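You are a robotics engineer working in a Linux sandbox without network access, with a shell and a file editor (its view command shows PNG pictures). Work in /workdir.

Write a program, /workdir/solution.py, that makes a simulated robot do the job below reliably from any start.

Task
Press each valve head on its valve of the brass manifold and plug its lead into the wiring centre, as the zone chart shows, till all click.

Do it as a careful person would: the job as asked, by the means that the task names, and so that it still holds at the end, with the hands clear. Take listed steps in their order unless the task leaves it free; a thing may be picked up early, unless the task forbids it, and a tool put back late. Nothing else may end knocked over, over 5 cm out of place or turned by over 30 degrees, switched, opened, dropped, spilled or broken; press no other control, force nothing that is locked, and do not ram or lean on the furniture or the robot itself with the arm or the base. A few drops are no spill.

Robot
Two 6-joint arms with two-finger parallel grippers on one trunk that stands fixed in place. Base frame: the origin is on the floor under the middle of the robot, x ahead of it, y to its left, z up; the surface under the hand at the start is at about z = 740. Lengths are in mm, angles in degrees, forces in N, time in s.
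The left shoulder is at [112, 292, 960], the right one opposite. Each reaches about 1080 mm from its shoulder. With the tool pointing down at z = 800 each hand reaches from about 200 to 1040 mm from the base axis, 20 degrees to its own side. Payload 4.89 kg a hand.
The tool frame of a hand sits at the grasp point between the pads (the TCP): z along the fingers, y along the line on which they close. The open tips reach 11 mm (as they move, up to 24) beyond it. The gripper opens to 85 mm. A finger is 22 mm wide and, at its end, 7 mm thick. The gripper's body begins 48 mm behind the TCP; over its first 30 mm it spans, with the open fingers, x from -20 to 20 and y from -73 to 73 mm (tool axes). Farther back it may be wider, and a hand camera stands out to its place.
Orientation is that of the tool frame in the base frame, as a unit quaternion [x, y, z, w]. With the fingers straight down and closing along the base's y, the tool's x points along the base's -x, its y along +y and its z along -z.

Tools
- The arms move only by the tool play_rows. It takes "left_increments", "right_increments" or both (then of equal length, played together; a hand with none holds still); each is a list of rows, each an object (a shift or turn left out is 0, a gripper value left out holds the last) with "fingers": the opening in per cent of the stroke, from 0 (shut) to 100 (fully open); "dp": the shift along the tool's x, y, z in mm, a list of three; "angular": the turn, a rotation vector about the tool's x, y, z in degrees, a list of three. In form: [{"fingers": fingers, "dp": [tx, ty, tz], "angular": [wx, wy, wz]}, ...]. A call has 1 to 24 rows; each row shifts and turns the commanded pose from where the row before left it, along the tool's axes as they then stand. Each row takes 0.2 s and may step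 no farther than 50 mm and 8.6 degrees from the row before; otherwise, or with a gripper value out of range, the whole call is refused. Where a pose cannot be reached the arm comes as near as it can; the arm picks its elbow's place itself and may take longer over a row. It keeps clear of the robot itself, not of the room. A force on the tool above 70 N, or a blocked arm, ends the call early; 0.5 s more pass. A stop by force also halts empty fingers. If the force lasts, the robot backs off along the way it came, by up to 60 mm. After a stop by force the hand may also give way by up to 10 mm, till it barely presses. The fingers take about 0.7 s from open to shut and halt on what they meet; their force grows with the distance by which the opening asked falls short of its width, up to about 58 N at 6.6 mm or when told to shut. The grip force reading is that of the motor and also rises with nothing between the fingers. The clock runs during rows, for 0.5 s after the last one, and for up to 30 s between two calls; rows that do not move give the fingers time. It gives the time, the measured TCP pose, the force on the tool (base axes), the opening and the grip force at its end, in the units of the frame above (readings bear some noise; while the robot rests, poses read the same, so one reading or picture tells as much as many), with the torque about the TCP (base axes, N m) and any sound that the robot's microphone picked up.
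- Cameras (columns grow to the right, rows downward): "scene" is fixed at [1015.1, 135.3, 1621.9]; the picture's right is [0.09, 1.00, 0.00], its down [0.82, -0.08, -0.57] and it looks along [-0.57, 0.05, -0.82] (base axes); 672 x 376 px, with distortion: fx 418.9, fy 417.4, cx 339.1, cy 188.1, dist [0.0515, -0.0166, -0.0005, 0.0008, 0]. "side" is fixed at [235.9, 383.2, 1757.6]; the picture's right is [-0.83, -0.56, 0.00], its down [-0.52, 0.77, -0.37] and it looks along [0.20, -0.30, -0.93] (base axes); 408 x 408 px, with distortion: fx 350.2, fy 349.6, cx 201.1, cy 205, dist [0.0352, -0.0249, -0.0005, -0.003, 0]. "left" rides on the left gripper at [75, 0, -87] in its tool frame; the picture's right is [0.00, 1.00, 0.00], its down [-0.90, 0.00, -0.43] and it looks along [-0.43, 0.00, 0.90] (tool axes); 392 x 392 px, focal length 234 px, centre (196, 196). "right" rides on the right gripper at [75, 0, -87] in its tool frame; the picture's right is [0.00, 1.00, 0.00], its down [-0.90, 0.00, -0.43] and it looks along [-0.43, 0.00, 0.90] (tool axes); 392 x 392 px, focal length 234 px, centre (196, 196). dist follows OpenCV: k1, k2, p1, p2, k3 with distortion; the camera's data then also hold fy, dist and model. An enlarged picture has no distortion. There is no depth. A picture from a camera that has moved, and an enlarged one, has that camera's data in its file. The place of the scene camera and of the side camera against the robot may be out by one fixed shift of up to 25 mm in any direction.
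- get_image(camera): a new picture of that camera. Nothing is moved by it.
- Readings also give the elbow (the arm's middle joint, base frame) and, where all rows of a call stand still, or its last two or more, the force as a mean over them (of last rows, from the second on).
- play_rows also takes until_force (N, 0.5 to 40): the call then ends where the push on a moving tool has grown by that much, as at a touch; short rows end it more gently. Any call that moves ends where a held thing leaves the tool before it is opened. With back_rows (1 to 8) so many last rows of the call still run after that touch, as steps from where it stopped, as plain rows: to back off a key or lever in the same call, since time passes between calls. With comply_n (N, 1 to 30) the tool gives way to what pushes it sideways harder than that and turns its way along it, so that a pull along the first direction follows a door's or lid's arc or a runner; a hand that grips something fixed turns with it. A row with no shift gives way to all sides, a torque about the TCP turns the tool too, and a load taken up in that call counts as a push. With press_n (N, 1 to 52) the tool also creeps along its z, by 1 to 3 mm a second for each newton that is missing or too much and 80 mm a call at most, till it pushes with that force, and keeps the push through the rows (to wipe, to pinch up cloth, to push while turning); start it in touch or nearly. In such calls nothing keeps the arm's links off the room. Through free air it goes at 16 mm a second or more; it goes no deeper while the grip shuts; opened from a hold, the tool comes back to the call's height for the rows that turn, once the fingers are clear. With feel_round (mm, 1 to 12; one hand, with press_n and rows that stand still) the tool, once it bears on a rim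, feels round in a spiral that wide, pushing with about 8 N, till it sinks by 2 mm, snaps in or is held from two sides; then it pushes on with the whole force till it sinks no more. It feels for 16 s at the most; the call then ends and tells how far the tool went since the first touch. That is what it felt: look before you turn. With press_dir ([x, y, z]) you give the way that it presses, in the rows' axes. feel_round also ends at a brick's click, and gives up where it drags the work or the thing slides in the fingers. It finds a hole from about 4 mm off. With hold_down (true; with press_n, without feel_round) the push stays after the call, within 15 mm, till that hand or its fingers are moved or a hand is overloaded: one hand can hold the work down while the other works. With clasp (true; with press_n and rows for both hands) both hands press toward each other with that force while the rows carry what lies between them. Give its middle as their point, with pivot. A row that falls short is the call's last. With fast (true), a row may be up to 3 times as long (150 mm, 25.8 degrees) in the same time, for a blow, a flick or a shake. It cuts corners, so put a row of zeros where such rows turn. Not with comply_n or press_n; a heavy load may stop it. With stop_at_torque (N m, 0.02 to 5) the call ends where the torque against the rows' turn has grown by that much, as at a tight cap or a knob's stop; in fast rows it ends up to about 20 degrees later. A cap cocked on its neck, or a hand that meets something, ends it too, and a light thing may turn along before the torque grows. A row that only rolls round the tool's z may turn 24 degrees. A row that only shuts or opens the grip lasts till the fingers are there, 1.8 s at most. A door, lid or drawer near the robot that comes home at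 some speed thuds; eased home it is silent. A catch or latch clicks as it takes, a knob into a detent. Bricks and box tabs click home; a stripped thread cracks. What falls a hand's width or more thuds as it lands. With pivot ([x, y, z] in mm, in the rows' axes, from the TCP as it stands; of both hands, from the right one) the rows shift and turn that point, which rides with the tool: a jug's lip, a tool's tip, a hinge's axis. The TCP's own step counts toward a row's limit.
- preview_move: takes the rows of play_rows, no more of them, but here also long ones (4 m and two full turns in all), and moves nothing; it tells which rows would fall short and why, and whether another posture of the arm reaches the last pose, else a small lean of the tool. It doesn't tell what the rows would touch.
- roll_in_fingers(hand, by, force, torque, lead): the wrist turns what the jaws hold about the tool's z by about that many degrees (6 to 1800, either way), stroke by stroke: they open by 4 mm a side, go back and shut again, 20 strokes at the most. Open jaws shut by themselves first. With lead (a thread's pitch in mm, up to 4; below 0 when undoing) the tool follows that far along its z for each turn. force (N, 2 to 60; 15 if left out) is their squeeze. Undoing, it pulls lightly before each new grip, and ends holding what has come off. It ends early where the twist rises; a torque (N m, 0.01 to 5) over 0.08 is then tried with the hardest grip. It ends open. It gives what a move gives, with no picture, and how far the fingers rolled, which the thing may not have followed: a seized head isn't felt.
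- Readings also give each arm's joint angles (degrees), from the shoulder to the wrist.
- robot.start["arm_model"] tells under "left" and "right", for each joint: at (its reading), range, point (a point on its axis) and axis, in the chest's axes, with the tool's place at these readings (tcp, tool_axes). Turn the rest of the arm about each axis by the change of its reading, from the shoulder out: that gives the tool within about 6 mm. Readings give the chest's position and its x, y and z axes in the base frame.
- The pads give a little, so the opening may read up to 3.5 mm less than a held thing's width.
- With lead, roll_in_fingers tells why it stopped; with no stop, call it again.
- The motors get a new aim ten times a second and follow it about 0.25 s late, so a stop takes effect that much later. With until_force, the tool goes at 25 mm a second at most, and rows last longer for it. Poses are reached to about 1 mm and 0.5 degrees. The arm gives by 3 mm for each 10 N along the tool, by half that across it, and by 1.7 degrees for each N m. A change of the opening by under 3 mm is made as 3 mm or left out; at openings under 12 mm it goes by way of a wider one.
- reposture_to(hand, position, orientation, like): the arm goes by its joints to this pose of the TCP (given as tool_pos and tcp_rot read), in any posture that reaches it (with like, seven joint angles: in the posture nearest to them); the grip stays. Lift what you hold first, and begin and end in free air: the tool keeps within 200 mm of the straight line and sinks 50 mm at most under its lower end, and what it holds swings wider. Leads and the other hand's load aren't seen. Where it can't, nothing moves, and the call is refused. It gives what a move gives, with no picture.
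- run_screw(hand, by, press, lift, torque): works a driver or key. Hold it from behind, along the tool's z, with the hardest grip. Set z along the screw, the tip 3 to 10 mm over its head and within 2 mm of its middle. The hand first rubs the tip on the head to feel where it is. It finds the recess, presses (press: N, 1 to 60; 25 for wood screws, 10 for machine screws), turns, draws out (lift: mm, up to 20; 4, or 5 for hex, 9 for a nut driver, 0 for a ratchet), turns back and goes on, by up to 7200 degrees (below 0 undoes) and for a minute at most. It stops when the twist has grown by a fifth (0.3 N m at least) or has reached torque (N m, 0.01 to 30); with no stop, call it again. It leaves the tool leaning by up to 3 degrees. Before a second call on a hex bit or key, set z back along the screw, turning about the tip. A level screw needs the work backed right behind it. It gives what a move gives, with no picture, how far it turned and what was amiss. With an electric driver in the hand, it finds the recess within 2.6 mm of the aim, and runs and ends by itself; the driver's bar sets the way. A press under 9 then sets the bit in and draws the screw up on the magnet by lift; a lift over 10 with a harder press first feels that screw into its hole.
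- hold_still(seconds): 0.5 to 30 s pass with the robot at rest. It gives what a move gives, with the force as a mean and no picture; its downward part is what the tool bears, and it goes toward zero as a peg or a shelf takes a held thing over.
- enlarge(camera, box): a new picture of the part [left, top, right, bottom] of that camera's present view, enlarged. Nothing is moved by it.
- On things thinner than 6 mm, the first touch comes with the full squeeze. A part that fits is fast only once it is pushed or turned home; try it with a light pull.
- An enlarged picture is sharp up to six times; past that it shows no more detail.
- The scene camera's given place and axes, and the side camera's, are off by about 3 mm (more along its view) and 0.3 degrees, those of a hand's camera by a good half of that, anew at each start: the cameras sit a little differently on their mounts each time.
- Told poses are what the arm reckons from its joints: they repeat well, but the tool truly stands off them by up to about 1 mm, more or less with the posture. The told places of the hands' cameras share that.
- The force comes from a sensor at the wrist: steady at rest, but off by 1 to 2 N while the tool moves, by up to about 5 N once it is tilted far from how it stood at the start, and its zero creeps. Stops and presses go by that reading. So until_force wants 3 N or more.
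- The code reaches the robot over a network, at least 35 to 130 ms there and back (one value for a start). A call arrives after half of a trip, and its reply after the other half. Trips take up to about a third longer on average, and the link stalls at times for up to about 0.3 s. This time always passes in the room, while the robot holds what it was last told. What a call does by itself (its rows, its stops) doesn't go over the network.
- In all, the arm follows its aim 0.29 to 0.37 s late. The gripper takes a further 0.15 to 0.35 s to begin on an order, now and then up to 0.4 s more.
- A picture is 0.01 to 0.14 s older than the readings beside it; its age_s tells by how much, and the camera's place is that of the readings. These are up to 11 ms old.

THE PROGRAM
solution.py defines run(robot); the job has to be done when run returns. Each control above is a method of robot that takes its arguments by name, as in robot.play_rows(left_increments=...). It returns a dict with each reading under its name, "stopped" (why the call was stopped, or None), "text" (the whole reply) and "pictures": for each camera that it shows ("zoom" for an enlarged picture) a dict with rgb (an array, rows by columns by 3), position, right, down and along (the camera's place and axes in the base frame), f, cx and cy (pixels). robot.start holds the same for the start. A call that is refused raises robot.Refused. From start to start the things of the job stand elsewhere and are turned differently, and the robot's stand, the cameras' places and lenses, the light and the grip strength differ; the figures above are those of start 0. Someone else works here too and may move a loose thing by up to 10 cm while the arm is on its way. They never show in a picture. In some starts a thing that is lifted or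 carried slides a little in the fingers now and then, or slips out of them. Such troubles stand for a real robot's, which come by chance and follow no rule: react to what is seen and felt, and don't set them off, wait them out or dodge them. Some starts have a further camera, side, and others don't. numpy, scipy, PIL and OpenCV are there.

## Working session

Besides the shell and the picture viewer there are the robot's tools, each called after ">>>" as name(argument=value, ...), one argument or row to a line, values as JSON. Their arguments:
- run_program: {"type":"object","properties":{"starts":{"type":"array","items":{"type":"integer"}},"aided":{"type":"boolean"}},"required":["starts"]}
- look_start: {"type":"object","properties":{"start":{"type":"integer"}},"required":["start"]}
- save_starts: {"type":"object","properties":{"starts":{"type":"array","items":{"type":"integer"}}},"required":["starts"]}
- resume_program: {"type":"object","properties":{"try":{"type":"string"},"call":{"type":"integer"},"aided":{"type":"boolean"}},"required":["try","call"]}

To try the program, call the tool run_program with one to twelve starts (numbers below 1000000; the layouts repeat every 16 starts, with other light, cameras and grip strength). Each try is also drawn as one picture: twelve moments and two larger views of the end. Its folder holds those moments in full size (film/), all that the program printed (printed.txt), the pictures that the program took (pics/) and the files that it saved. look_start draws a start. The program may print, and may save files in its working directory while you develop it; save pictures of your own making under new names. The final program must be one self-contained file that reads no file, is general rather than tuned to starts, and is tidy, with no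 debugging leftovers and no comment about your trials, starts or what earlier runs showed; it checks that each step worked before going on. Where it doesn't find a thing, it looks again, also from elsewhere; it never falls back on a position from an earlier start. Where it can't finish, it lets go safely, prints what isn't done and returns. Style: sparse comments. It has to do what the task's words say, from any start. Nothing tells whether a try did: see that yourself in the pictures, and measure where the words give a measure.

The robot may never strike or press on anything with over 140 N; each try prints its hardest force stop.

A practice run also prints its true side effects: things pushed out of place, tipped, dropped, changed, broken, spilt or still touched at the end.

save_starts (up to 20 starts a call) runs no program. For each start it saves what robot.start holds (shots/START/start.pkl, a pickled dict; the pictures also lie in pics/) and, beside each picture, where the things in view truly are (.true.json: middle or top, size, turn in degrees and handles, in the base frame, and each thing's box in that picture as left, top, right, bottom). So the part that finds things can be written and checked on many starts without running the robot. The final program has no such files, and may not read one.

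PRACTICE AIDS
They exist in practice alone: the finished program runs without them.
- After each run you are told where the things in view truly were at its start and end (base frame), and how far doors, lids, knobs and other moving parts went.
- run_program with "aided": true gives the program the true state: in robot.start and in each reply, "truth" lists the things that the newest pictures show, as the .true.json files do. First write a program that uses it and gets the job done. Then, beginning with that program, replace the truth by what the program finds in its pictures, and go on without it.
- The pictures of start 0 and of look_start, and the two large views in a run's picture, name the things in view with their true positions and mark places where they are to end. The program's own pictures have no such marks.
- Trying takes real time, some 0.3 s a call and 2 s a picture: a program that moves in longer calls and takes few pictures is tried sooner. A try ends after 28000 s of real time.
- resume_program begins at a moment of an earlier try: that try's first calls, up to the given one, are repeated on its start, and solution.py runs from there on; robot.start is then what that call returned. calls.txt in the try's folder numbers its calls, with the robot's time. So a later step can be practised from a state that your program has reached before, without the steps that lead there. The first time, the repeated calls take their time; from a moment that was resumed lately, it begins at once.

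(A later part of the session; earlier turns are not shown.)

```bash
cd /workdir && cp -r src tmp/src_v18 && cat src/a_core.py src/b_vision.py
```

```text
"""Presses the valve heads onto the manifold and plugs their leads into the wiring centre, as the chart shows."""
import itertools
from collections import Counter, namedtuple

import cv2
import numpy as np
from scipy.optimize import least_squares
from scipy.sparse.csgraph import dijkstra
from scipy.spatial import cKDTree
from scipy.spatial.transform import Rotation

X, Y, Z = np.eye(3)
TABLE = 740.0
COLOURS = ('green', 'red', 'blue', 'yellow')

HEAD_RADIUS, HEAD_LENGTH, CAP_RADIUS, CAP_LENGTH, STUB_LEVEL = 21.3, 52.0, 18.1, 14.0, -18.0
PLUG_WIDTH, PLUG_LENGTH, PIN_LENGTH, LEAD_WIDTH, LEAD_LENGTH = 16.0, 28.0, 10.0, 4.4, 530.0
VALVE_RADIUS, VALVE_PITCH, VALVE_TOP, VALVE_SEAT = 15.0, 62.0, TABLE + 97, TABLE + 90
SOCKET_PITCH, SOCKET_HEIGHT, BOX_TOP, BOARD_TOP = 50.0, TABLE + 44.4, TABLE + 80, TABLE + 18

STROKE = 85.0
CAMERA_PLACE = np.array([75.0, 0.0, -87.0])
CAMERA_AXES = np.array([[0.0, -0.9026, -0.4305], [1.0, 0.0, 0.0], [0.0, -0.4305, 0.9026]])
TRAVEL_HEIGHT = TABLE + 195
HOVER, RELEASE = 60.0, 16.0
SEARCH_HALF = 230, 500
VIEWPOINTS = (0, 0, 0), (40, 45, 30), (-30, -45, 10), (70, 0, 70)


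class Setback(Exception):
    """A step did not work and has to be planned afresh."""


class Snag(Setback):
    """A lead holds back what is carried."""


# ---------------------------------------------------------------- geometry

def unit(v):
    v = np.asarray(v, float)
    return v / np.linalg.norm(v, axis=-1, keepdims=True)


def cross(a, b):
    return np.array([a[1] * b[2] - a[2] * b[1], a[2] * b[0] - a[0] * b[2], a[0] * b[1] - a[1] * b[0]])


def frame(z, x):
    z = unit(z)
    x = unit(x - z * (x @ z))
    return np.column_stack([x, cross(z, x), z])


def turn(axis, degrees):
    return Rotation.from_rotvec(unit(axis) * degrees, degrees=True).as_matrix()


def heading(degrees):
    return np.array([np.cos(np.radians(degrees)), np.sin(np.radians(degrees)), 0.0])


def bearing(v):
    return np.degrees(np.arctan2(v[1], v[0]))


def wrap(degrees):
    return (degrees + 180.0) % 360.0 - 180.0


def angle_about(axis, a, b):
    return np.degrees(np.arctan2(axis @ cross(a, b), a @ b))


def angle_between(R0, R1):
    return np.degrees(np.arccos(np.clip((np.trace(R0.T @ R1) - 1) / 2, -1, 1)))


def ramp(value, low, high):
    return np.clip((value - low) / (high - low), 0, 1)


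def at_height(p, z):
    return np.array([p[0], p[1], z])


def tool_axes(yaw=0.0, lean=0.0):
    """Fingers down and leaning toward the heading yaw, with the camera behind them."""
    return turn(Z, yaw) @ turn(Y, -lean) @ np.diag([-1.0, 1.0, -1.0])


def looking_at(target, back, up, aside=0.0, yaw=0.0, lean=0.0):
    """The tool pose that puts the hand camera back from a target and above it."""
    R = tool_axes(yaw, lean)
    return target + turn(Z, yaw) @ [-back, aside, up] - R @ CAMERA_PLACE, R


def within(pose, thing_pose):
    """A thing's pose in the frame of a tool."""
    return pose[1].T @ (thing_pose[0] - pose[0]), pose[1].T @ thing_pose[1]


def holding(hold, thing_pose):
    """The tool pose that brings a thing, held so, to a pose."""
    R = thing_pose[1] @ hold[1].T
    return thing_pose[0] - R @ hold[0], R


def box_corners(low, high):
    return np.array(list(itertools.product(*zip(low, high))), float)


def obstacle(points, along=X, rounding=0.0):
    """An upright block about some points: its middle, axes, half sizes, corner radius and top."""
    axes = turn(Z, bearing(along))[:2, :2]
    flat = points[:, :2] @ axes
    low, high = flat.min(axis=0), flat.max(axis=0)
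    return axes @ (low + high) / 2, axes, (high - low) / 2, rounding * (high - low).min() / 2, points[:, 2].max()


def clearance(points, radii, obstacles):
    """For each set of spheres, the least gap to the obstacles."""
    least = np.full(len(points), np.inf)
    for middle, axes, half, rounding, top in obstacles:
        x, y = np.moveaxis(np.abs((points[..., :2] - middle) @ axes) - (half - rounding), -1, 0)
        flat = np.hypot(np.maximum(x, 0), np.maximum(y, 0)) + np.minimum(np.maximum(x, y), 0) - rounding
        over = points[..., 2] - top
        gaps = np.hypot(np.maximum(flat, 0), np.maximum(over, 0)) + np.minimum(np.maximum(flat, over), 0)
        least = np.minimum(least, (gaps - radii).min(axis=1))
    return least


# ---------------------------------------------------------------- arms

class Chain:
    """Closed-form inverse kinematics of an arm, in the posture that it starts in."""

    def __init__(self, model, chest, axes):
        used = [i for i, axis in enumerate(model['axis']) if np.any(axis)]
        points = chest + np.array(model['point'])[used] @ axes
        spins = np.array(model['axis'])[used] @ axes
        tcp, R = chest + model['tcp'] @ axes, (model['tool_axes'] @ axes).T
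        side, offsets = spins[1], (points - points[0]) @ spins[1]
        flat = points - np.outer(offsets, side)
        self.base = flat[1]
        self.upper, self.fore = np.linalg.norm(flat[2] - flat[1]), np.linalg.norm(flat[3] - flat[2])
        self.fore_offset, self.wrist_offset = offsets[3], (tcp - points[0]) @ side
        self.hand = (tcp - points[4]) @ R[:, 2]
        self.wrist = np.linalg.norm(tcp - self.hand * R[:, 2] - points[4])
        self.limits = np.array(model['range'])[used]
        angles, spin_axes, _ = self._solve(tcp, R)
        self.signs = np.sign(np.sum(spins * spin_axes, axis=1))
        self.zero = np.array(model['at'])[used] - self.signs * angles

    def _solve(self, p, R):
        z = R[:, 2]
        centre = p - self.hand * z
        reach = np.hypot(*(centre - self.base)[:2])
        if reach < abs(self.wrist_offset) + 40:
            return None
        swing = bearing(centre - self.base) - np.degrees(np.arcsin(self.wrist_offset / reach))
        ahead, side = heading(swing), heading(swing + 90)
        link = unit(cross(z, side))
        knuckle = centre - self.wrist * link
        out, up = (knuckle - self.base) @ ahead, knuckle[2] - self.base[2]
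        span = np.hypot(out, up)
        cosine = (span ** 2 + self.upper ** 2 - self.fore ** 2) / (2 * span * self.upper)
        if abs(cosine) >= 1:
            return None
        rise = np.arctan2(up, out) + np.arccos(cosine)
        upper = ahead * np.cos(rise) + Z * np.sin(rise)
        fore = unit(ahead * out + Z * up - self.upper * upper)
        angles = np.array([swing, angle_about(side, Z, upper), angle_about(side, upper, fore),
                           angle_about(side, fore, link), angle_about(link, side, z), angle_about(z, link, R[:, 0])])
        elbow = self.base + self.upper * upper + self.fore_offset * side
        return angles, np.array([Z, side, side, side, link, z]), (elbow, elbow + self.fore * fore, knuckle, centre)

    def joints(self, p, R):
        """Joint angles and the places of elbow and wrist joints, or None out of reach."""
        solved = self._solve(p, R)
        if solved is None:
            return None
        middle = self.limits.mean(axis=1)
        return middle + wrap(self.zero + self.signs * solved[0] - middle), solved[2]

    def slack(self, q):
        """Degrees left to the nearest joint stop, straight elbow or straight wrist."""
        return min((q - self.limits[:, 0]).min(), (self.limits[:, 1] - q).min(), q[2] - 18, 70 - abs(q[4] - 90))

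    def route(self, start, goal, step=45.0, swing=7.5):
        """Poses along a straight line, with the wrist rolling the way that its stops allow."""
        (p0, R0), (p1, R1) = start, goal
        ends = [self.joints(*start), self.joints(*goal)]
        if ends[0] is None or ends[1] is None:
            return None
        roll0, roll1 = ends[0][0][5], ends[1][0][5]
        count = max(1, int(np.ceil(max(np.linalg.norm(p1 - p0) / step, angle_between(R0, R1) / swing))))
        while True:
            poses = [start]
            for share in np.arange(1, count) / count:
                p = p0 + share * (p1 - p0)
                R = frame(R0[:, 2] + share * (R1[:, 2] - R0[:, 2]), poses[-1][1][:, 0])
                solved = self.joints(p, R)
                if solved is None:
                    return None
                poses.append((p, R @ turn(Z, self.signs[5] * (roll0 + share * (roll1 - roll0) - solved[0][5]))))
            poses.append(goal)
            widest = max(angle_between(a[1], b[1]) for a, b in zip(poses, poses[1:]))
            if widest <= swing + 0.5:
                return poses[1:]
            if count > 150:
                return None
            count = int(count * min(widest / swing, 3)) + 1


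class Arm:
    def __init__(self, link, side):
        self.link, self.side = link, side
        self.rest = np.array([370.0, 660.0 if side == 'left' else -660.0, TABLE + 340])
        start = link.robot.start
        self.chain = Chain(start['arm_model'][side], np.array(start['chest position']), np.array(start['chest axes']))
        self.aim = self.pose
        self.camera_fix = np.zeros(6)
        self.white = np.ones(3)

    def read(self, name):
        return np.array(self.link.state[f'{self.side}_{name}'], float)

    @property
    def pose(self):
        return self.read('tool_pos'), Rotation.from_quat(self.read('tcp_rot')).as_matrix()

    @property
    def width(self):
        return float(self.read('gripper_width'))

    @property
    def force(self):
        return self.read('contact_force')

    def play(self, rows, **options):
        return self.link.play(**{self.side + '_increments': rows}, **options)

    def rows(self, poses):
        return [{'dp': (R0.T @ (p1 - p0)).tolist(), 'angular': Rotation.from_matrix(R0.T @ R1).as_rotvec(degrees=True).tolist()}
                for (p0, R0), (p1, R1) in itertools.pairwise([self.aim, *poses])]

    def follow(self, poses, opening=None, loaded=False, **options):
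        """Runs through the poses; returns why the arm was stopped, or None."""
        for first in range(0, len(poses), 24):
            leg = poses[first:first + 24]
            rows = self.rows(leg)
            if opening is not None:
                rows[0]['fingers'] = 100 * min(opening / STROKE, 1.0)
            reply = self.play(rows, **options)
            stopped = reply['stopped'] or ('out of reach' if 'out of reach' in reply['text'] else None)
            self.aim = self.pose if stopped else leg[-1]
            if stopped:
                return stopped
        if not loaded:
            # Rows add to the robot's own aim, which is not reported, so the copy here is drawn toward the reading.
            (p0, R0), (p1, R1) = self.aim, self.pose
            share = 0.35 if np.linalg.norm(p1 - p0) < 2 and angle_between(R0, R1) < 1 else 1.0
            drift = Rotation.from_matrix(R0.T @ R1).as_rotvec()
            self.aim = p0 + share * (p1 - p0), R0 @ Rotation.from_rotvec(share * drift).as_matrix()
        return None

    def path(self, goals, step=45.0, swing=7.5):
        poses = [self.aim]
        for goal in goals:
            leg = self.chain.route(poses[-1], goal, step, swing)
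            if leg is None:
                raise Setback('a pose is out of reach')
            poses += leg
        return poses

    def can_pass(self, goals):
        """Asks the robot whether the arm would get through some poses."""
        try:
            poses = self.path(goals, 200, 45)[1:]
            reply = self.link.robot.preview_move(**{self.side + '_increments': self.rows(poses[:24])})
        except (Setback, self.link.robot.Refused):
            return False
        return 'fall short' not in reply['text']

    def move(self, *goals, step=45.0, swing=7.5, **options):
        """Goes through the goals in straight lines; where the arm cannot go on, it comes back."""
        poses = self.path(goals, step, swing)
        stopped = self.follow(poses[1:], **options)
        if stopped == 'out of reach':
            p, R = self.aim
            last = np.argmin([np.linalg.norm(q - p) + 5 * angle_between(R, S) for q, S in poses])
            self.follow(self.path(poses[max(last - 1, 0)::-1])[1:])
            raise Setback('the arm fell short')
        return stopped

    def shift(self, offset, **options):
        return self.move((self.aim[0] + offset, self.aim[1]), **options)

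    def reach(self, *goals, **options):
        """A move through free air that has to arrive."""
        for _ in range(3):
            if self.move(*goals, **options):
                raise Setback('the arm was stopped on its way')
            p, R = self.pose
            miss = np.linalg.norm(p - goals[-1][0])
            if miss < 2 and angle_between(R, goals[-1][1]) < 1.2:
                return
            if miss > 25:
                break
            goals = goals[-1:]
        raise Setback('the arm fell short')

    def overhead(self, p, R):
        """The goals that lead to a pose by way of a height that clears all that is on the bench."""
        p0, R0 = self.aim
        goals = [(at_height(p0, TRAVEL_HEIGHT), R0)] if p0[2] < TRAVEL_HEIGHT - 1 else []
        above = at_height(p, max(p[2], TRAVEL_HEIGHT)), R
        direct = self.chain.route(goals[0] if goals else self.aim, above)
        if direct is None or min(self.chain.slack(self.chain.joints(*pose)[0]) for pose in direct) < 2:
            goals.append((np.array([430, (p0[1] + p[1]) / 2, TRAVEL_HEIGHT + 70]), tool_axes()))
        return goals + ([above] if p[2] < TRAVEL_HEIGHT - 1 else []) + [(p, R)]

    def travel(self, p, R, **options):
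        try:
            self.reach(*self.overhead(p, R), **options)
        except Setback:
            self.escape()
            self.reach(*self.overhead(p, R), **options)

    def escape(self):
        """Finds a way up to where the arm has room all round."""
        p, R = self.aim
        free = np.array([480, self.rest[1] / 4, TRAVEL_HEIGHT + 90]), tool_axes()
        for offset in (Z * 0, X * 40, X * 80, Y * self.rest[1] / 10, -R[:, 2] * 50, -X * 50):
            goals = [(p + offset, R), (at_height(p + offset, max(p[2], TRAVEL_HEIGHT)), R), free]
            if self.can_pass(goals):
                return self.move(*goals, step=25, until_force=25)

    @property
    def parked(self):
        return bool(np.linalg.norm(self.pose[0] - self.rest) < 20)

    def withdraw(self):
        """Backs the hand out and up, giving way to any lead that has caught on it."""
        p, R = self.aim
        clear, rest = p - R[:, 2] * HOVER, self.force
        for goal in (clear, at_height(clear, max(clear[2], TRAVEL_HEIGHT))):
            for _ in range(3):
                if not self.move((goal, R), step=20, until_force=7):
                    break
                pull = (self.force - rest) * [1, 1, 0]
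                if np.linalg.norm(pull) > 2.5:
                    self.shift(unit(pull) * 25, step=10, until_force=7)
                    goal = goal + unit(pull) * 25

    def park(self):
        if not self.parked:
            self.travel(self.rest, tool_axes())

    def grip(self, opening):
        self.play([{'fingers': 100 * min(opening / STROKE, 1.0)}])

    def look(self, target=None, span=None):
< truncated lines 365-469 >
...       cv2.fillConvexPoly(mask, cv2.convexHull(np.round(pixels * 8).astype(np.int32)), 1, shift=3)
        return mask.astype(np.float32)

    @property
    def shades(self):
        if self._shades is None:
            clipped = ramp(self.rgb.min(axis=2, keepdims=True), 0.8, 0.95)
            gain = (1 - clipped) / self.arm.white.astype(np.float32) + clipped
            rgb = cv2.GaussianBlur(self.rgb * gain, (0, 0), 0.6)
            hue, saturation, value = cv2.split(cv2.cvtColor(rgb, cv2.COLOR_RGB2HSV))
            lit = ramp(value, 0.07, 0.14)

            def tint(middle, width, least):
                return ramp(abs(wrap(hue - middle)), width * 1.4, width) * ramp(saturation, least, least + 0.12) * lit

            # Gloss makes yellow nearly as pale as the wood, but leaves it much stronger in green over blue.
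            amber = rgb[..., 1] - rgb[..., 2]
            wood = max(np.median(np.append(amber[(abs(hue - 35) < 5) & (saturation > 0.15)], 0)), 0.07)
            glossy = tint(56, 14, 0.2) * ramp(amber / wood, 2.0, 2.6)
            self._shades = {'green': tint(135, 35, 0.22), 'red': tint(352, 18, 0.32), 'blue': tint(222, 22, 0.27),
                            'yellow': np.maximum(tint(50, 11, 0.48), glossy), 'wood': tint(35, 12, 0.1), 'value': value,
                            'white': ramp(saturation, 0.24, 0.14) * ramp(value, 0.16, 0.28)}
        return self._shades


def level_grid(middle, half_x, half_y, step, z):
    xs, ys = np.meshgrid(np.arange(-half_x, half_x, step), np.arange(-half_y, half_y, step), indexing='ij')
    return np.stack([middle[0] + xs, middle[1] + ys, np.full(xs.shape, z)], axis=-1)


def white_point(views):
    """The colour cast of a camera, from the white and grey things that it shows."""
    pixels = np.vstack([cv2.blur(view.rgb, (3, 3))[view.clear > 0] for view in views])
    pixels = pixels[(pixels.max(axis=1) < 0.97) & (pixels.min(axis=1) > 0.4)]
    tints = pixels / pixels.mean(axis=1, keepdims=True)
    white = np.ones(3)
    for width in (0.15, 0.09, 0.06):
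        near = np.abs(tints - white).max(axis=1) < width
        if near.sum() > 200:
            white = np.median(tints[near], axis=0)
    return white


def calibrate(views, middle):
    """The shift and turn of a hand camera on its mount that makes the bench's grain agree between its views."""
    grid = level_grid(middle, 150, 170, 1.0, TABLE)
    maps, valid = [], []
    for view in views:
        grey = view.sample(view.rgb.mean(axis=2), grid)
        detail = cv2.GaussianBlur(grey, (0, 0), 1.2) - cv2.GaussianBlur(grey, (0, 0), 5)
        spread = np.sqrt(cv2.GaussianBlur(detail ** 2, (0, 0), 10)) + 0.003
        maps.append(np.clip(128 + 40 * detail / spread, 0, 255).astype(np.uint8))
        bare = view.clear * (sum(view.shades[colour] for colour in COLOURS) < 0.3)
        valid.append(cv2.erode((view.sample(bare, grid) > 0.99).astype(np.uint8), np.ones((25, 25), np.uint8)))
    pairs = []
    for i, j in itertools.combinations(range(len(views)), 2):
        corners = cv2.goodFeaturesToTrack(maps[i], 120, 0.05, 10, mask=valid[i] & valid[j], blockSize=9)
        if corners is None:
            continue
        moved, found, error = cv2.calcOpticalFlowPyrLK(maps[i], maps[j], corners, None, winSize=(23, 23), maxLevel=1)
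        good = (found[:, 0] > 0) & (error[:, 0] < 20) & (np.linalg.norm(moved - corners, axis=2)[:, 0] < 10)
        spots = [grid[0, 0] + np.column_stack([c[good, 0, ::-1], np.zeros(good.sum())]) for c in (corners, moved)]
        pairs.append((views[i], views[i].project(spots[0]), views[j], views[j].project(spots[1])))
    if sum(len(pair[1]) for pair in pairs) < 25:
        return np.zeros(6)

    def misfit(fix):
        for view in views:
            view.adjust(fix)
        gaps = [(a.on_level(pa, TABLE) - b.on_level(pb, TABLE))[:, :2].ravel() for a, pa, b, pb in pairs]
        gaps = np.concatenate(gaps)
        return np.concatenate([np.arcsinh(gaps / 0.3) * 0.5, fix / np.array([2, 2, 3, 0.12, 0.12, 0.12])])

    fix = least_squares(misfit, np.zeros(6), loss='soft_l1').x
    misfit(fix)
    return fix


# ---------------------------------------------------------------- shapes

def patches(label, points, normals, area, weight=1.0):
    points = np.reshape(points, (-1, 3))
    return [(label, points, np.broadcast_to(normals, points.shape), np.full(len(points), area * weight))]


def spread(low, high, step):
    count = max(1, int(round(abs(high - low) / step)))
    return low + (np.arange(count) + 0.5) * (high - low) / count, abs(high - low) / count


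def lathe(label, start, end, step, weight=1.0):
    """Patches of the surface swept by the line from start to end, each a (radius, z), about the z axis."""
    (r0, z0), (r1, z1) = start, end
    length = np.hypot(r1 - r0, z1 - z0)
    found = []
    for share in spread(0, 1, step / length)[0]:
        radius = r0 + share * (r1 - r0)
        angles, arc = spread(0, 2 * np.pi, min(step / radius, 1.0))
        out = np.column_stack([np.cos(angles), np.sin(angles), 0 * angles])
        found += patches(label, out * radius + Z * (z0 + share * (z1 - z0)), (out * (z1 - z0) + Z * (r0 - r1)) / length,
                         arc * radius * spread(0, length, step)[1], weight)
    return found


def block(label, low, high, step, weight=1.0):
    found = []
    for axis, side in itertools.product(range(3), (-1, 1)):
        spans = [spread(a, b, step) for a, b in zip(low, high)]
        spans[axis] = np.array([high[axis] if side > 0 else low[axis]]), 1.0
        points = np.array(list(itertools.product(*(span[0] for span in spans))))
        found += patches(label, points, side * np.eye(3)[axis], np.prod([span[1] for span in spans]), weight)
    return found


def band(label, half_x, half_y, width, z, step, weight=1.0, middle=0.0):
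    """A flat frame about a rectangle."""
    points = level_grid((middle + step / 2, step / 2), half_x + width, half_y + width, step, z).reshape(-1, 3)
    outside = (abs(points[:, 0] - middle) > half_x) | (abs(points[:, 1]) > half_y)
    return patches(label, points[outside], Z, step ** 2, weight)


def moved(parts, offset):
    return [(label, points + offset, normals, areas) for label, points, normals, areas in parts]


class Shape:
    """A convex thing as patches of surface; a label says what colour a patch has, 'own' being the thing's."""

    def __init__(self, step, *parts):
        self.step, self.groups = step, {}
        found = sum(parts, [])
        for label in dict.fromkeys(part[0] for part in found):
            self.groups[label] = [np.concatenate([part[k] for part in found if part[0] == label]).astype(np.float32)
                                  for k in (1, 2, 3)]


def head_shape(step):
    low, high, radius = -HEAD_LENGTH / 2, HEAD_LENGTH / 2, HEAD_RADIUS
    seam = high - CAP_LENGTH
    return Shape(step, lathe('white', (0, low), (radius, low), step, 0.3),
                 lathe('white', (radius, low), (radius, seam), step, 0.5),
                 lathe('own', (radius, seam), (radius, high - 6), step),
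                 lathe('own', (radius, high - 6), (radius - 4, high), step),
                 lathe('own', (radius - 4, high), (0, high), step))


def plug_shape(step):
    half, end = PLUG_WIDTH / 2 - 0.3, PLUG_LENGTH / 2 - 0.3
    return Shape(step, block('own', (-half, -half, -end), (half, half, end), step),
                 lathe('own', (2.2, -end - 23), (2.2, -end - 11), step, 0.7),
                 lathe('white', (3, -end - 10), (4.5, -end - 3), step, 0.5),
                 lathe('white', (2.5, end + 3), (2.5, end + PIN_LENGTH), step, 0.3))


SHAPES = {'head': (head_shape(6.0), head_shape(2.5)), 'plug': (plug_shape(4.0), plug_shape(1.6))}


class Fit:
    def climb(self, p, R, shifts, spins, stride, finest):
        """Improves a pose along the given directions and about the given axes; strides are in mm."""
        moves = np.array([[*s, 0, 0, 0] for s in shifts] + [[0, 0, 0, *s] for s in spins], float)
        mixes = [m for m in itertools.product((0, 1, -1), repeat=len(moves)) if np.count_nonzero(m) <= 2]
        moves = np.array(mixes) @ moves
        for _ in range(80):
            places = p + stride * moves[:, :3]
            turns = Rotation.from_rotvec(stride * moves[:, 3:]).as_matrix() @ R
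            scores = self.rate(places, turns)
            best = int(np.argmax(scores))
            p, R = places[best], turns[best]
            if best == 0:
                stride /= 2
                if stride < finest:
                    break
        return p, R, scores[best]


class Evidence(Fit):
    """Rates poses of a shape by the area, in mm2, over which some views agree with it rather than disagree."""

    def __init__(self, views, shape, colour=None, near=None, claimed=()):
        """claimed lists (colour, corners) of other things: that colour counts for nothing where they are."""
        self.shape, self.views, self.near, self.maps, self.known = shape, views, near, [], []
        for view in views:
            shades = view.shades
            known = view.clear
            if colour:
                others = np.minimum(1, sum(shades[c] for c in COLOURS if c != colour))
                fringe = cv2.dilate(others, np.ones((2 * round(view.f / 234) + 1,) * 2))
                known = known * np.maximum(1 - fringe, shades[colour])
            distance = np.linalg.norm(view.place - near) if near is not None else view.place[2] - TABLE
            maps = {}
            for label in shape.groups:
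                name = label.removeprefix('not ').replace('own', str(colour))
                agrees = 1 - 2 * shades[name] if label.startswith('not ') else 2 * shades[name] - 1
                agrees = np.minimum(agrees, 1 - view.outline([corners for c, corners in claimed if c == name]))
                maps[label] = cv2.GaussianBlur((agrees * known).astype(np.float32), (0, 0),
                                               max(0.4 * shape.step * view.f / distance, 0.5))
            self.maps.append(maps)
            self.known.append(dict.fromkeys(maps, known.astype(np.float32)))

    def tally(self, places, turns, images, labels=None):
        """For a batch of poses, the sum of the images over the shape's visible area, and that area."""
        score, most = np.zeros(len(places)), np.zeros(len(places))
        for view, maps in zip(self.views, images):
            eyes = np.einsum('nij,ni->nj', turns, view.place - places).astype(np.float32)
            to_camera = (turns.transpose(0, 2, 1) @ view.axes).astype(np.float32)
            origins = ((places - view.place) @ view.axes).astype(np.float32)
            for label in labels or maps:
                points, normals, areas = self.shape.groups[label]
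                local = points @ to_camera + origins[:, None]
                depth = np.maximum(local[..., 2:], 5)
                pixels = (view.centre + view.f * local[..., :2] / depth).astype(np.float32)
                scale = depth.mean(axis=1) if self.near is None else (self.near - view.place) @ view.axes[:, 2]
                seen = np.maximum(eyes @ normals.T - np.sum(points * normals, axis=1), 0) * areas
                seen *= scale ** 2 / depth[..., 0] ** 3
                score += np.sum(seen * cv2.remap(maps[label], pixels, None, cv2.INTER_LINEAR), axis=1)
                most += seen.sum(axis=1)
        return score / len(self.views), most / len(self.views)

    def rate(self, places, turns):
        return np.concatenate([self.tally(places[k:k + 1500], turns[k:k + 1500], self.maps)[0]
                               for k in range(0, len(places), 1500)])

    def match(self, p, R, labels=None):
        """From -1 to 1, how well the part of the shape that is in sight agrees."""
        score, most = self.tally(p[None], R[None], self.maps, labels)
        in_sight = self.tally(p[None], R[None], self.known, labels)[0]
        return float(score[0] / max(in_sight[0], 0.5 * most[0] / len(self.views), 1e-6))


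def rim(radius, z, *slopes):
    """A round edge, as points, tangents and the normals of its two faces; a slope is a normal's (outward, z)."""
    out = np.array([heading(angle) for angle in spread(0, 360, 110 / radius)[0]])
    return out * radius + Z * z, np.cross(Z, out), *(out * outward + Z * up for outward, up in slopes)


def ridge(start, end, *normals):
    points = start + np.outer(spread(0, 1, 1.5 / np.linalg.norm(end - start))[0], end - start)
    return points, *(np.broadcast_to(vector, points.shape) for vector in (unit(end - start), *normals))


def plug_edges():
    half, axes = np.array([PLUG_WIDTH, PLUG_WIDTH, PLUG_LENGTH]) / 2 - 0.4, np.eye(3)
    edges, end = [], PLUG_LENGTH / 2
    for k, first, second in itertools.product(range(3), (-1, 1), (-1, 1)):
        a, b = first * axes[k - 1], second * axes[k - 2]
        edges.append(ridge((a + b - 0.85 * axes[k]) * half, (a + b + 0.85 * axes[k]) * half, a, b))
    for side in (-Y, Y):
        edges.append(ridge(4.4 * side - Z * end, 3 * side - Z * (end + 10), -Z, X))
        edges.append(ridge(2.5 * side + Z * end, 2.5 * side + Z * (end + PIN_LENGTH - 1), Z, Z))
    return edges + [rim(4.4, -end, (1, -1), (1, -1)), rim(3, -end - 10, (1, -1), (1, 0))]


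EDGES = {'plug': plug_edges(),
         'head': [rim(HEAD_RADIUS - 0.3, -HEAD_LENGTH / 2, (1, 0), (0, -1)), rim(CAP_RADIUS, HEAD_LENGTH / 2, (1, 0.3), (0, 1)),
                  rim(HEAD_RADIUS, HEAD_LENGTH / 2 - CAP_LENGTH, (1, 0), (1, 0.15))]}


class Edges(Fit):
    """Rates poses of a thing, from 0 to 1, by the contrast that a picture shows along its edges."""

    def __init__(self, view, kind, blur):
        self.view, self.edges = view, [np.concatenate(part).astype(np.float32) for part in zip(*EDGES[kind])]
        rgb = cv2.GaussianBlur(view.rgb, (0, 0), blur) + 0.02
        total = rgb.sum(axis=2, keepdims=True)
        features = np.dstack([9 * rgb / total, np.log(total)])
        du, dv = (cv2.Sobel(features, -1, *order, scale=blur / 8) for order in ((1, 0), (0, 1)))
        self.map = np.dstack([(du * du).sum(axis=2), 2 * (du * dv).sum(axis=2), (dv * dv).sum(axis=2), view.clear])

    def rate(self, places, turns):
        view, (points, tangents, *normals) = self.view, self.edges
        eyes = np.einsum('nij,ni->nj', turns, view.place - places)
        facing = np.max([eyes @ n.T - np.sum(points * n, axis=1) for n in normals], axis=0) > 0
        spots = places[:, None] + points @ turns.transpose(0, 2, 1)
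        pixels = view.project(spots)
        dv, du = np.moveaxis((view.project(spots + tangents @ turns.transpose(0, 2, 1)) - pixels) * [1, -1], -1, 0)
        uu, uv, vv, clear = np.moveaxis(cv2.remap(self.map, pixels.astype(np.float32), None, cv2.INTER_LINEAR), -1, 0)
        length = np.hypot(du, dv) + 1e-6
        contrast = np.sqrt(np.maximum(uu * du * du + uv * du * dv + vv * dv * dv, 0)) / length
        weights = length * facing * clear
        return np.sum(weights * contrast / (contrast + 0.1), axis=1) / (weights.sum(axis=1) + 20)
```

```bash
cd /workdir && sed -n 360,413p src/a_core.py && sed -n 1,60p src/b_vision.py
```

```text
    def grip(self, opening):
        self.play([{'fingers': 100 * min(opening / STROKE, 1.0)}])

    def look(self, target=None, span=None):
        """A picture from the hand camera: the whole view, or span mm of it about the target."""
        robot = self.link.robot
        if span is None:
            return View(robot.get_image(camera=self.side)['pictures'][self.side], self)
        p, R = self.pose
        x, y, depth = (R @ CAMERA_AXES).T @ (target - p - R @ CAMERA_PLACE)
        half = float(np.clip(117 * span / depth, 33, 196))
        u, v = np.clip(196 + 234 * np.array([x, y]) / depth, half, 392 - half)
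        box = [int(round(edge)) for edge in (u - half, v - half, u + half, v + half)]
        return View(robot.enlarge(camera=self.side, box=box)['pictures']['zoom'], self)

    def peer(self, target, *viewpoint, span=None, **options):
        self.travel(*looking_at(target, *viewpoint, **options), opening=STROKE)
        self.play([{}])
        return self.look(target, span)


class Link:
    """The robot with its arms, its latest readings and the sounds heard so far."""

    def __init__(self, robot):
        self.robot, self.state, self.sounds = robot, robot.start, []
        self.left, self.right = self.arms = Arm(self, 'left'), Arm(self, 'right')

    def use(self, arm):
        """One arm works at a time, with the other one parked."""
        self.other(arm).park()
        return arm

    def other(self, arm):
        return self.right if arm is self.left else self.left

    def on_side(self, spot):
        return self.left if spot[1] > 0 else self.right

    def scan(self, spots, *viewpoint, **options):
        """Looks at each spot with the arm on its side, beginning with the arm that is out."""
        sweep = sorted(spots, key=lambda spot: spot[1], reverse=self.right.parked)
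        return [self.use(self.on_side(spot)).peer(spot, *viewpoint, **options) for spot in sweep]

    def heard(self, since, *words):
        return any(word in sound for sound in self.sounds[since:] for word in words)

    def play(self, **arguments):
        self.state = self.robot.play_rows(**arguments)
        if self.state.get('heard'):
            self.sounds.append(str(self.state['heard']))
        return self.state

# ---------------------------------------------------------------- pictures

def finger_reach(opening):
    return 24.5 - 13.0 * (min(opening, STROKE) / STROKE) ** 2.8


def gripper_parts(opening):
    """Corners of the convex parts of the gripper that its own camera sees, in the tool frame."""
    tip, half = finger_reach(opening), opening / 2
    parts = [box_corners((-20, -45, -85), (20, 45, -47))]
    for side in (-1, 1):
        parts.append(box_corners((-12, side * (half - 0.5), tip - 42), (12, side * (half + 14), tip + 1)))
        parts.append(np.vstack([box_corners((-20, side * half, tip - 60), (20, side * (half + 35), tip - 36)),
                                box_corners((-20, side * 5, -85), (20, side * 75, -70))]))
    return parts


class View:
    """A hand camera's picture, with how well each pixel suits each colour."""

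    def __init__(self, picture, arm):
        self.picture, self.arm = picture, arm
        self.rgb = np.asarray(picture['rgb'], np.float32) / 255
        self.f, self.centre = picture['f'], np.array([picture['cx'], picture['cy']]) - 0.5
        self.tool, self.opening = arm.pose, arm.width
        self.adjust(arm.camera_fix)
        self.clear = 1 - self.outline([self.tool[0] + part @ self.tool[1].T for part in gripper_parts(self.opening)])
        self._shades = None

    def adjust(self, fix):
        axes = np.column_stack([self.picture[name] for name in ('right', 'down', 'along')])
        self.place = self.picture['position'] + axes @ fix[:3]
        self.axes = axes @ Rotation.from_rotvec(fix[3:], degrees=True).as_matrix()

    def project(self, points):
        local = (points - self.place) @ self.axes
        return self.centre + self.f * local[..., :2] / np.maximum(local[..., 2:], 5)

    def rays(self, pixels):
        flat = (np.asarray(pixels, float) - self.centre) / self.f
        return np.concatenate([flat, np.ones_like(flat[..., :1])], axis=-1) @ self.axes.T

    def on_level(self, pixels, z):
        rays = self.rays(pixels)
        return self.place + rays * (z - self.place[2]) / np.minimum(rays[..., 2:], -1e-3)

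    def sample(self, image, points, outside=0.0):
        pixels = self.project(points).astype(np.float32)
        return cv2.remap(image, pixels, None, cv2.INTER_LINEAR, borderValue=(outside,) * 3)

    def outline(self, parts):
        """The pixels that convex parts, each given by its corners, cover."""
        mask = np.zeros(self.rgb.shape[:2], np.uint8)
        for corners in parts:
            pixels = np.clip(self.project(corners), -2000, 2000)
            cv2.fillConvexPoly(mask, cv2.convexHull(np.round(pixels * 8).astype(np.int32)), 1, shift=3)
        return mask.astype(np.float32)

    @property
    def shades(self):
```

```bash
cd /workdir && cat src/f_job.py
```

```text
# ---------------------------------------------------------------- handling

class Errand:
    """Carries out one plan: grasps the thing, carries it, and fits it or sets it down."""

    def __init__(self, plan, planner, claimed, failures):
        self.plan, self.planner, self.claimed, self.failures = plan, planner, claimed, failures
        self.arm, self.thing, self.hold, self.view = plan.arm, plan.thing, None, None

    def run(self):
        if self.plan.purpose == 'tow':
            return self.tow()
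        try:
            self.pick()
            if self.plan.purpose == 'fit':
                self.fit()
            else:
                self.set_down(self.plan.goal)
        except Setback:
            self.back_out()
            raise

    def look(self, p):
        self.arm.play([{}])
        self.view = self.arm.look(p, 120 if self.thing.kind == 'head' else 85)
        return self.view

    def check_place(self):
        thing, view = self.thing, self.look(self.thing.p)
        sight = np.linspace(view.place, thing.p + unit(view.place - thing.p) * 30, 20)
        if clearance(sight[None], 8, self.planner.bench.obstacles)[0] < 0:
            return
        p, R = thing.p, thing.R
        for shape, stride in zip(SHAPES[thing.kind], (3, 1)):
            evidence = Evidence([view], shape, thing.colour, thing.p, self.claimed)
            p, R, _ = evidence.climb(p, R, [X, Y], [Z / 25], stride, stride / 8)
        aside = np.linalg.norm(cross(p - thing.p, unit(p - view.place)))
        elsewhere = aside > 4 or np.linalg.norm(p - thing.p) > 12 or R[:, 2] @ thing.axis < 0.95
        if evidence.match(thing.p, thing.R) < (evidence.match(p, R) - 0.1 if elsewhere else -1) or evidence.match(p, R) < 0:
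            raise Setback(f'the {thing.name} is no longer where it was')

    def pick(self):
        arm, thing, (p, R) = self.arm, self.thing, self.plan.grasp
        arm.travel(p - R[:, 2] * HOVER, R, opening=self.plan.opening)
        self.check_place()
        arm.move((p, R), step=5, until_force=6)
        if np.linalg.norm(arm.pose[0] - p) > 2.5:
            raise Setback(f'something is in the way of the {thing.name}')
        arm.grip(0)
        if not self.gripping():
            raise Setback(f'the fingers did not close cleanly on the {thing.name}')
        self.hold = within(arm.pose, (thing.p, thing.R))[0] * [1, 0, 1], R.T @ thing.R

    def tow(self):
        arm, (p, R) = self.arm, self.plan.grasp
        arm.travel(p + Z * HOVER, R, opening=self.plan.opening)
        try:
            if arm.move((p + Z * 5, R), step=10, until_force=6):
                raise Setback(f'something is in the way of the {self.thing.colour} lead')
            if arm.move((p - Z * 4, R), step=2, until_force=3):
                arm.move((arm.pose[0] + Z * 0.5, R))
            arm.grip(0)
            if self.planner.hanging:
                arm.move(self.planner.hoist(p, R), step=20, until_force=10)
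            way = self.planner.way(arm, (Z * finger_reach(0), np.eye(3)), 0, self.plan.goal, 0)
            arm.move(*way, step=20, until_force=10)
        finally:
            self.let_go()

    def gripping(self):
        return abs(self.arm.width - self.plan.width + 0.3) < 2.2

    def sight_hold(self, p, R):
        """The shift and the turn about the line of the fingers that a picture shows the held thing to have made."""
        kind, view, pivot = self.thing.kind, self.look(p), self.arm.pose[1][:, 1]
        ray = unit(p - view.place)
        shifts, spins = [cross(pivot, ray), pivot / 2], [pivot / 14]
        if kind == 'head':
            shifts.append(2 * ray)
        else:
            R = frame(R[:, 2], cross(pivot, R[:, 2]))
        coloured = Evidence([view], SHAPES[kind][0], self.thing.colour, p, self.claimed)
        fits = [(p, R), coloured.climb(p, R, shifts, spins, 4, 0.5)]
        for blur, stride in ((3.0, 1.0), (1.3, 0.4)):
            edges = Edges(view, kind, blur)
            fits = [edges.climb(*fit[:2], shifts, spins, stride, 0.1) for fit in fits]
        seen, turned, contrast = fits[1] if fits[1][2] > fits[0][2] + 0.02 else fits[0]
        if coloured.match(seen, turned, ['own']) < -0.3:
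            contrast = 0.0
        return seen - p - pivot * ((seen - p) @ pivot), angle_about(pivot, R[:, 2], turned[:, 2]), contrast

    def check_hold(self):
        """Looks whether the thing has slid in the fingers, and takes that into account."""
        if not self.gripping():
            raise Setback(f'the {self.thing.name} slipped')
        place, axes = self.arm.pose
        p, R = place + axes @ self.hold[0], axes @ self.hold[1]
        shift, angle, contrast = self.sight_hold(p, R)
        if contrast < 0.5:
            return
        if np.linalg.norm(shift) > 2 or abs(angle) > 4.5:
            self.hold = within(self.arm.pose, (p + shift, turn(axes[:, 1], angle) @ R))
        if self.thing.kind == 'plug' and self.plan.purpose == 'fit' and (np.linalg.norm(shift) > 5 or abs(angle) > 25):
            raise Setback(f'the {self.thing.name} has slid too far in the fingers')

    def pose_for(self, thing_pose, offset):
        p, R = holding(self.hold, thing_pose)
        return p + offset, R

    def carry(self, goal, height=40):
        arm = self.arm
        for pose in self.planner.way(arm, self.hold, self.plan.width, goal, height):
            if np.linalg.norm(pose[0] - arm.aim[0]) > 1 or angle_between(pose[1], arm.aim[1]) > 1:
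                # The force reading drifts as the tool tilts, so only a level carry can be guarded closely.
                self.draw(pose, 11 if pose[1][:, 2] @ arm.aim[1][:, 2] > 0.9 else 18)
        if np.linalg.norm(arm.pose[0] - goal[0]) > 5:
            raise Setback('the arm fell short')

    def draw(self, pose, guard):
        if self.arm.move(pose, step=20, until_force=guard):
            raise Snag(f'the {self.thing.name} is held back') if self.gripping() else Setback(f'the {self.thing.name} slipped')

    def has_room(self, thing_pose):
        return np.isfinite(self.planner.hand_costs([self.pose_for(thing_pose, 0)], self.plan.width, least=-1)[0])

    def set_down(self, thing_pose):
        self.carry(self.pose_for(thing_pose, Z * 30), (40, 120, 40, 190)[self.failures % 4])
        planned = self.hold
        self.check_hold()
        if not self.has_room(thing_pose):
            self.hold = planned
        self.arm.reach(self.pose_for(thing_pose, Z * 30))
        self.arm.move(self.pose_for(thing_pose, -Z * 5), step=3, until_force=4)
        self.let_go()

    def let_go(self):
        arm, self.hold = self.arm, None
        arm.grip(max(arm.width, self.plan.width) + RELEASE)
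        arm.withdraw()

    def socket_crossed(self):
        """Whether the last picture shows another lead between the held plug and its socket."""
        socket, axes = self.planner.bench.sockets[self.thing.colour], self.planner.bench.box[1]
        face = socket + np.mgrid[0:1, -8:9, -14:7].reshape(3, -1).T @ axes.T
        foreign = sum(self.view.shades[colour] for colour in COLOURS if colour != self.thing.colour)
        return self.view.sample(foreign * self.view.clear, face[None]).mean() > 0.07

    def fit(self):
        # A head is lifted till its lead hangs clear below it, and a plug passes over the other leads.
        arm, home = self.arm, self.plan.goal
        if self.thing.kind == 'head':
            way, travel = -Z, VALVE_TOP - VALVE_SEAT
            height = 40 if self.planner.tethered else (240, 150, 330, 240)[self.failures % 4]
            staging = Z * (travel + 14) - self.planner.bench.manifold[1][:, 0] * 90
        else:
            way, travel = home[1][:, 2], PIN_LENGTH
            height = (120, 120, 40, 190)[self.failures % 4]
            staging = -way * (travel + 22)
        if self.planner.seated:
            if self.failures < 2:
                self.press(self.pose_for(home, 0)[0], way, 40)
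                return self.ease_off(way)
            arm.shift(-way * (travel + 18), step=3)
        self.carry(self.pose_for(home, staging), height)
        for feeling in (False, True, True):
            self.check_hold()
            if self.thing.kind == 'plug' and self.failures < 3 and self.socket_crossed():
                raise Setback(f'a lead lies between the {self.thing.name} and its socket')
            if not self.has_room(home):
                raise Setback(f'the {self.thing.name} has slid too far in the fingers')
            self.draw(self.pose_for(home, -way * (travel + 14)), 11)
            for gap in (7, 3.5):
                arm.move(self.pose_for(home, -way * (travel + gap)), step=3, until_force=6)
            if (feeling and self.feel(way)) or self.press(self.pose_for(home, 0)[0], way, 55):
                return self.ease_off(way)
            arm.move((arm.pose[0] - way * (travel + 14), arm.aim[1]), step=8)
        raise Setback(f'the {self.thing.name} does not go home')

    def feel(self, way):
        """Feels round for the opening; true if the thing clicked in."""
        arm, heard = self.arm, len(self.arm.link.sounds)
        arm.play([{}] * 3, press_n=35, feel_round=7, press_dir=(arm.pose[1].T @ way).tolist())
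        arm.aim = arm.pose
        return arm.link.heard(heard, 'snap', 'click')

    def press(self, home, way, most):
        """Pushes on in small steps; true once the thing has clicked and sits firm, false if it only bears on the rim."""
        arm = self.arm
        heard, rest, touch = len(arm.link.sounds), arm.force, None
        for _ in range(30):
            push, short = (rest - arm.force) @ way, (home - arm.pose[0]) @ way
            clicked = arm.link.heard(heard, 'snap', 'click')
            if push > (20 if clicked else most) or short < -7 or not self.gripping():
                return clicked or (push > most and abs(short) < 2.5)
            if touch is None and push > 5:
                touch = push, short
            if push > 20 and short > 4 and touch[1] - short < 0.06 * (push - touch[0]):
                return False
            arm.shift(way * 1.8, loaded=True)
        return False

    def ease_off(self, way):
        p, R = self.arm.pose
        self.arm.move((p + way * 1.5, R), loaded=True)
        self.let_go()

    def back_out(self):
        """After a setback, leaves the thing on the bench and the hand above it."""
        arm = self.arm
        if self.hold is not None and arm.width > self.plan.width - 6:
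            p, R = self.plan.grasp
            if self.planner.seated:
                p = p - X * 110 - Z * (self.thing.hull()[:, 2].min() - TABLE)
            try:
                self.carry((p + Z * 30, R))
            except Setback:
                pass
            arm.move((at_height(arm.aim[0], p[2] - 6), arm.aim[1]), step=5, until_force=5)
        self.let_go()


class Job:
    def __init__(self, link):
        self.link, self.bench = link, Bench(link)
        self.things, self.leads, self.covered, self.fitted = {}, {}, {}, set()
        self.rounds, self.failures, self.snags = Counter(), Counter(), Counter()
        self.tried, self.missed, self.inspected = [], [], 0

    def claims(self, without=None):
        return self.bench.claims + sum((thing.claims() for key, thing in self.things.items() if key != without), [])

    def find(self, views, key, middle, half, near=None):
        claimed = self.claims(key)
        thing = find_thing(views, *key, middle, half, claimed, near)
        if thing is None and key[0] == 'head':
            return find_upturned(views, *key, middle, half, claimed, near)
        return thing

    def survey(self, back=0, aside=0, up=0):
        """Finds the things that are not fitted yet."""
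        middle = self.bench.middle
        views = self.link.scan([middle + Y * (y + aside) for y in (330, 110, -110, -330)], 20 + back, 440 + up, lean=-10)
        self.things = {key: self.things[key] for key in self.fitted}
        searches = [('head', find_thing), ('head', find_upturned), ('plug', find_thing)]
        for (kind, search), colour in itertools.product(searches, COLOURS):
            if (kind, colour) not in self.things:
                thing = search(views, kind, colour, middle, SEARCH_HALF, self.claims())
                if thing is not None and not self.disproved(thing):
                    self.things[kind, colour], self.covered[kind, colour] = thing, cover(views, thing)
        self.leads = leads_from_above(views, middle, self.claims())
        guesses = {key: self.lead_end(key) for key in self.pending() if key not in self.things}
        self.things.update({key: thing for key, thing in guesses.items() if thing is not None})

    def disproved(self, thing):
        """Whether closer looks have lately found nothing where a survey shows this thing."""
        misses = sum(missed.name == thing.name and np.linalg.norm(missed.p - thing.p) < 30 for missed in self.missed)
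        return misses >= (1 if thing.match < 0.55 else 2)

    def planner(self, key):
        others = [thing for other, thing in self.things.items() if other != key]
        return Planner(self.bench, self.things[key], others, self.leads, self.tried)

    def lead_end(self, key):
        """Where the lead of a thing that is not to be seen ends or leaves the bench, or None."""
        points = self.leads[key[1]]
        points = points[points[:, 0] < self.bench.spots[:, 0].max()]
        partner = self.things.get(('plug' if key[0] == 'head' else 'head', key[1]))
        if partner is None or len(points) < 20:
            return None
        along = along_lead(points, at_height(partner.p, TABLE))
        at_edge = (abs(points[:, 0] - self.bench.edge) < 8) & (self.rounds[key] % 3 < 2)
        return Thing(*key, points[np.argmax(np.where(along < 900, along, 0) + 900 * at_edge * (at_edge.sum() > 3))] + Z * 5, np.eye(3), match=0.0)

    def study(self, key, arm):
        """Looks at a thing from close by; gives an errand that this arm can do with it, or None."""
        near, guessed = self.things[key].p, not self.things[key].match
        viewpoints = self.planner(key).viewpoints(arm, self.failures[key])
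        if not viewpoints:
            return None
        awkward, close, wide = guessed or self.failures[key], [], []
        for viewpoint in viewpoints:
            close.append(self.link.use(arm).peer(near, *viewpoint, span=190))
            wide.append(arm.look() if awkward else close[-1])
        thing = self.find(close, key, near, (70, 70), near)
        if thing is None and not guessed:
            self.missed.append(self.things[key])
            raise Setback(f'the {self.things[key].name} is not where it was')
        self.things[key] = thing or Thing(*key, near, np.eye(3), match=0.0)
        planner, leads = self.planner(key), leads_about(wide, near, 180 if awkward else 90, self.claims())
        plan = next(filter(planner.feasible, planner.plans([arm], leads)[:12]), None)
        return plan and Errand(plan, planner, self.claims(key), self.failures[key])

    def install(self, key):
        for step in range(4):
            plans = self.planner(key).plans(self.link.arms, {})
            varied = step == 0 and self.failures[key] % 3 == 2
            wanted = plans[0].arm if plans and not varied else self.link.on_side(self.things[key].p)
            errand = self.study(key, wanted) or self.study(key, self.link.other(wanted))
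            if errand is None:
                raise Setback(f'there is no room to grasp the {self.things[key].name}')
            self.tried.append(errand.plan)
            errand.run()
            self.missed.clear()
            if errand.plan.purpose == 'tow':
                return
            self.things[key] = Thing(*key, *errand.plan.goal)
            if errand.plan.purpose == 'fit':
                return self.fitted.add(key)
        raise Setback(f'the {self.things[key].name} does not come to rest as it should')

    def pending(self):
        """What is to be done next. The heads go first, since a lead that is fast at both ends traps what lies under it."""
        for kind in ('head', 'plug'):
            keys = [(kind, colour) for colour in COLOURS if (kind, colour) not in self.fitted and self.rounds[kind, colour] < 16]
            if keys:
                break
        return keys

    def turn_of(self, key):
        """What could fall goes first. Near sockets go before far ones, but a lead that will be taut comes last."""
        thing, bench, span = self.things[key], self.bench, self.bench.span(key[1])
        if thing.kind == 'head':
            order = span / 2 - 600 * ramp(thing.p[0] - bench.edge, 75, 45)
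        else:
            order = 2 * np.linalg.norm(bench.sockets[thing.colour] - bench.manifold[0]) + 12 * max(span - 410, 0)
            order -= 400 * bool(thing.match) * ramp(thing.p[0] - bench.edge, 50, 25)
        return order + 800 * self.covered.get(key, 0) + 50 * self.failures[key] + 300 * (not thing.match)

    def inspect(self):
        """Looks at all that was fitted, and takes off the list what is not in its place."""
        self.inspected = len(self.link.sounds)
        for kind, arm, outward, play in (('plug', self.link.right, -1, 2.0), ('head', self.link.left, 1, 3.0)):
            keys = [key for key in self.fitted if key[0] == kind]
            if keys:
                middle = np.mean([self.things[key].p for key in keys], axis=0)
                views = [self.link.use(arm).peer(middle, 140, 230, aside, lean=8, span=300) for aside in (-50, 50)]
                for key in keys:
                    thing = self.things[key]
                    evidence = Evidence(views, SHAPES[kind][1], key[1], thing.p, self.claims(key))
                    seen = evidence.climb(thing.p, thing.R, [thing.axis], [], 2, 0.2)[0]
                    if (seen - thing.p) @ thing.axis * outward > play or evidence.match(seen, thing.R, ['own']) < 0.15:
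                        self.fitted.remove(key)
                        self.failures[key] += 1

    def work(self):
        while True:
            try:
                if not self.pending() or self.link.heard(self.inspected, 'pop'):
                    self.inspect()
                    if not self.pending():
                        return
                self.survey(*VIEWPOINTS[self.failures.total() % len(VIEWPOINTS)])
                key = min((key for key in self.pending() if key in self.things), key=self.turn_of, default=None)
            except Setback:
                key = None
            if key is None:
                if not self.pending():
                    return
                self.rounds.update(self.pending())
                self.failures.update(self.pending())
                continue
            try:
                self.rounds[key] += 1
                self.install(key)
            except Setback as setback:
                self.note(key, setback)

    def note(self, key, setback):
        """Counts a failure. If a plug's lead keeps running out, its head comes off again so that the lead can hang free."""
        print('Trying again:', setback)
        self.failures[key] += 1
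        if isinstance(setback, Snag) and key[0] == 'plug':
            self.snags[key] += 1
            if self.snags[key] % 3 == 0:
                self.fitted.discard(('head', key[1]))
                self.failures['head', key[1]] = 2


def run(robot):
    link, left_to_do = Link(robot), 'all of it'
    try:
        job = Job(link)
        job.work()
        left_to_do = ', '.join(f'the {colour} {kind}' for kind in ('head', 'plug') for colour in COLOURS
                               if (kind, colour) not in job.fitted)
    except (Setback, robot.Refused) as setback:
        print('Giving up:', setback)
    for arm in link.arms:
        try:
            arm.park()
        except (Setback, robot.Refused):
            print(f'The {arm.side} arm could not be parked.')
    print(f'Not done: {left_to_do}.' if left_to_do else 'All heads and plugs have clicked home.')
```

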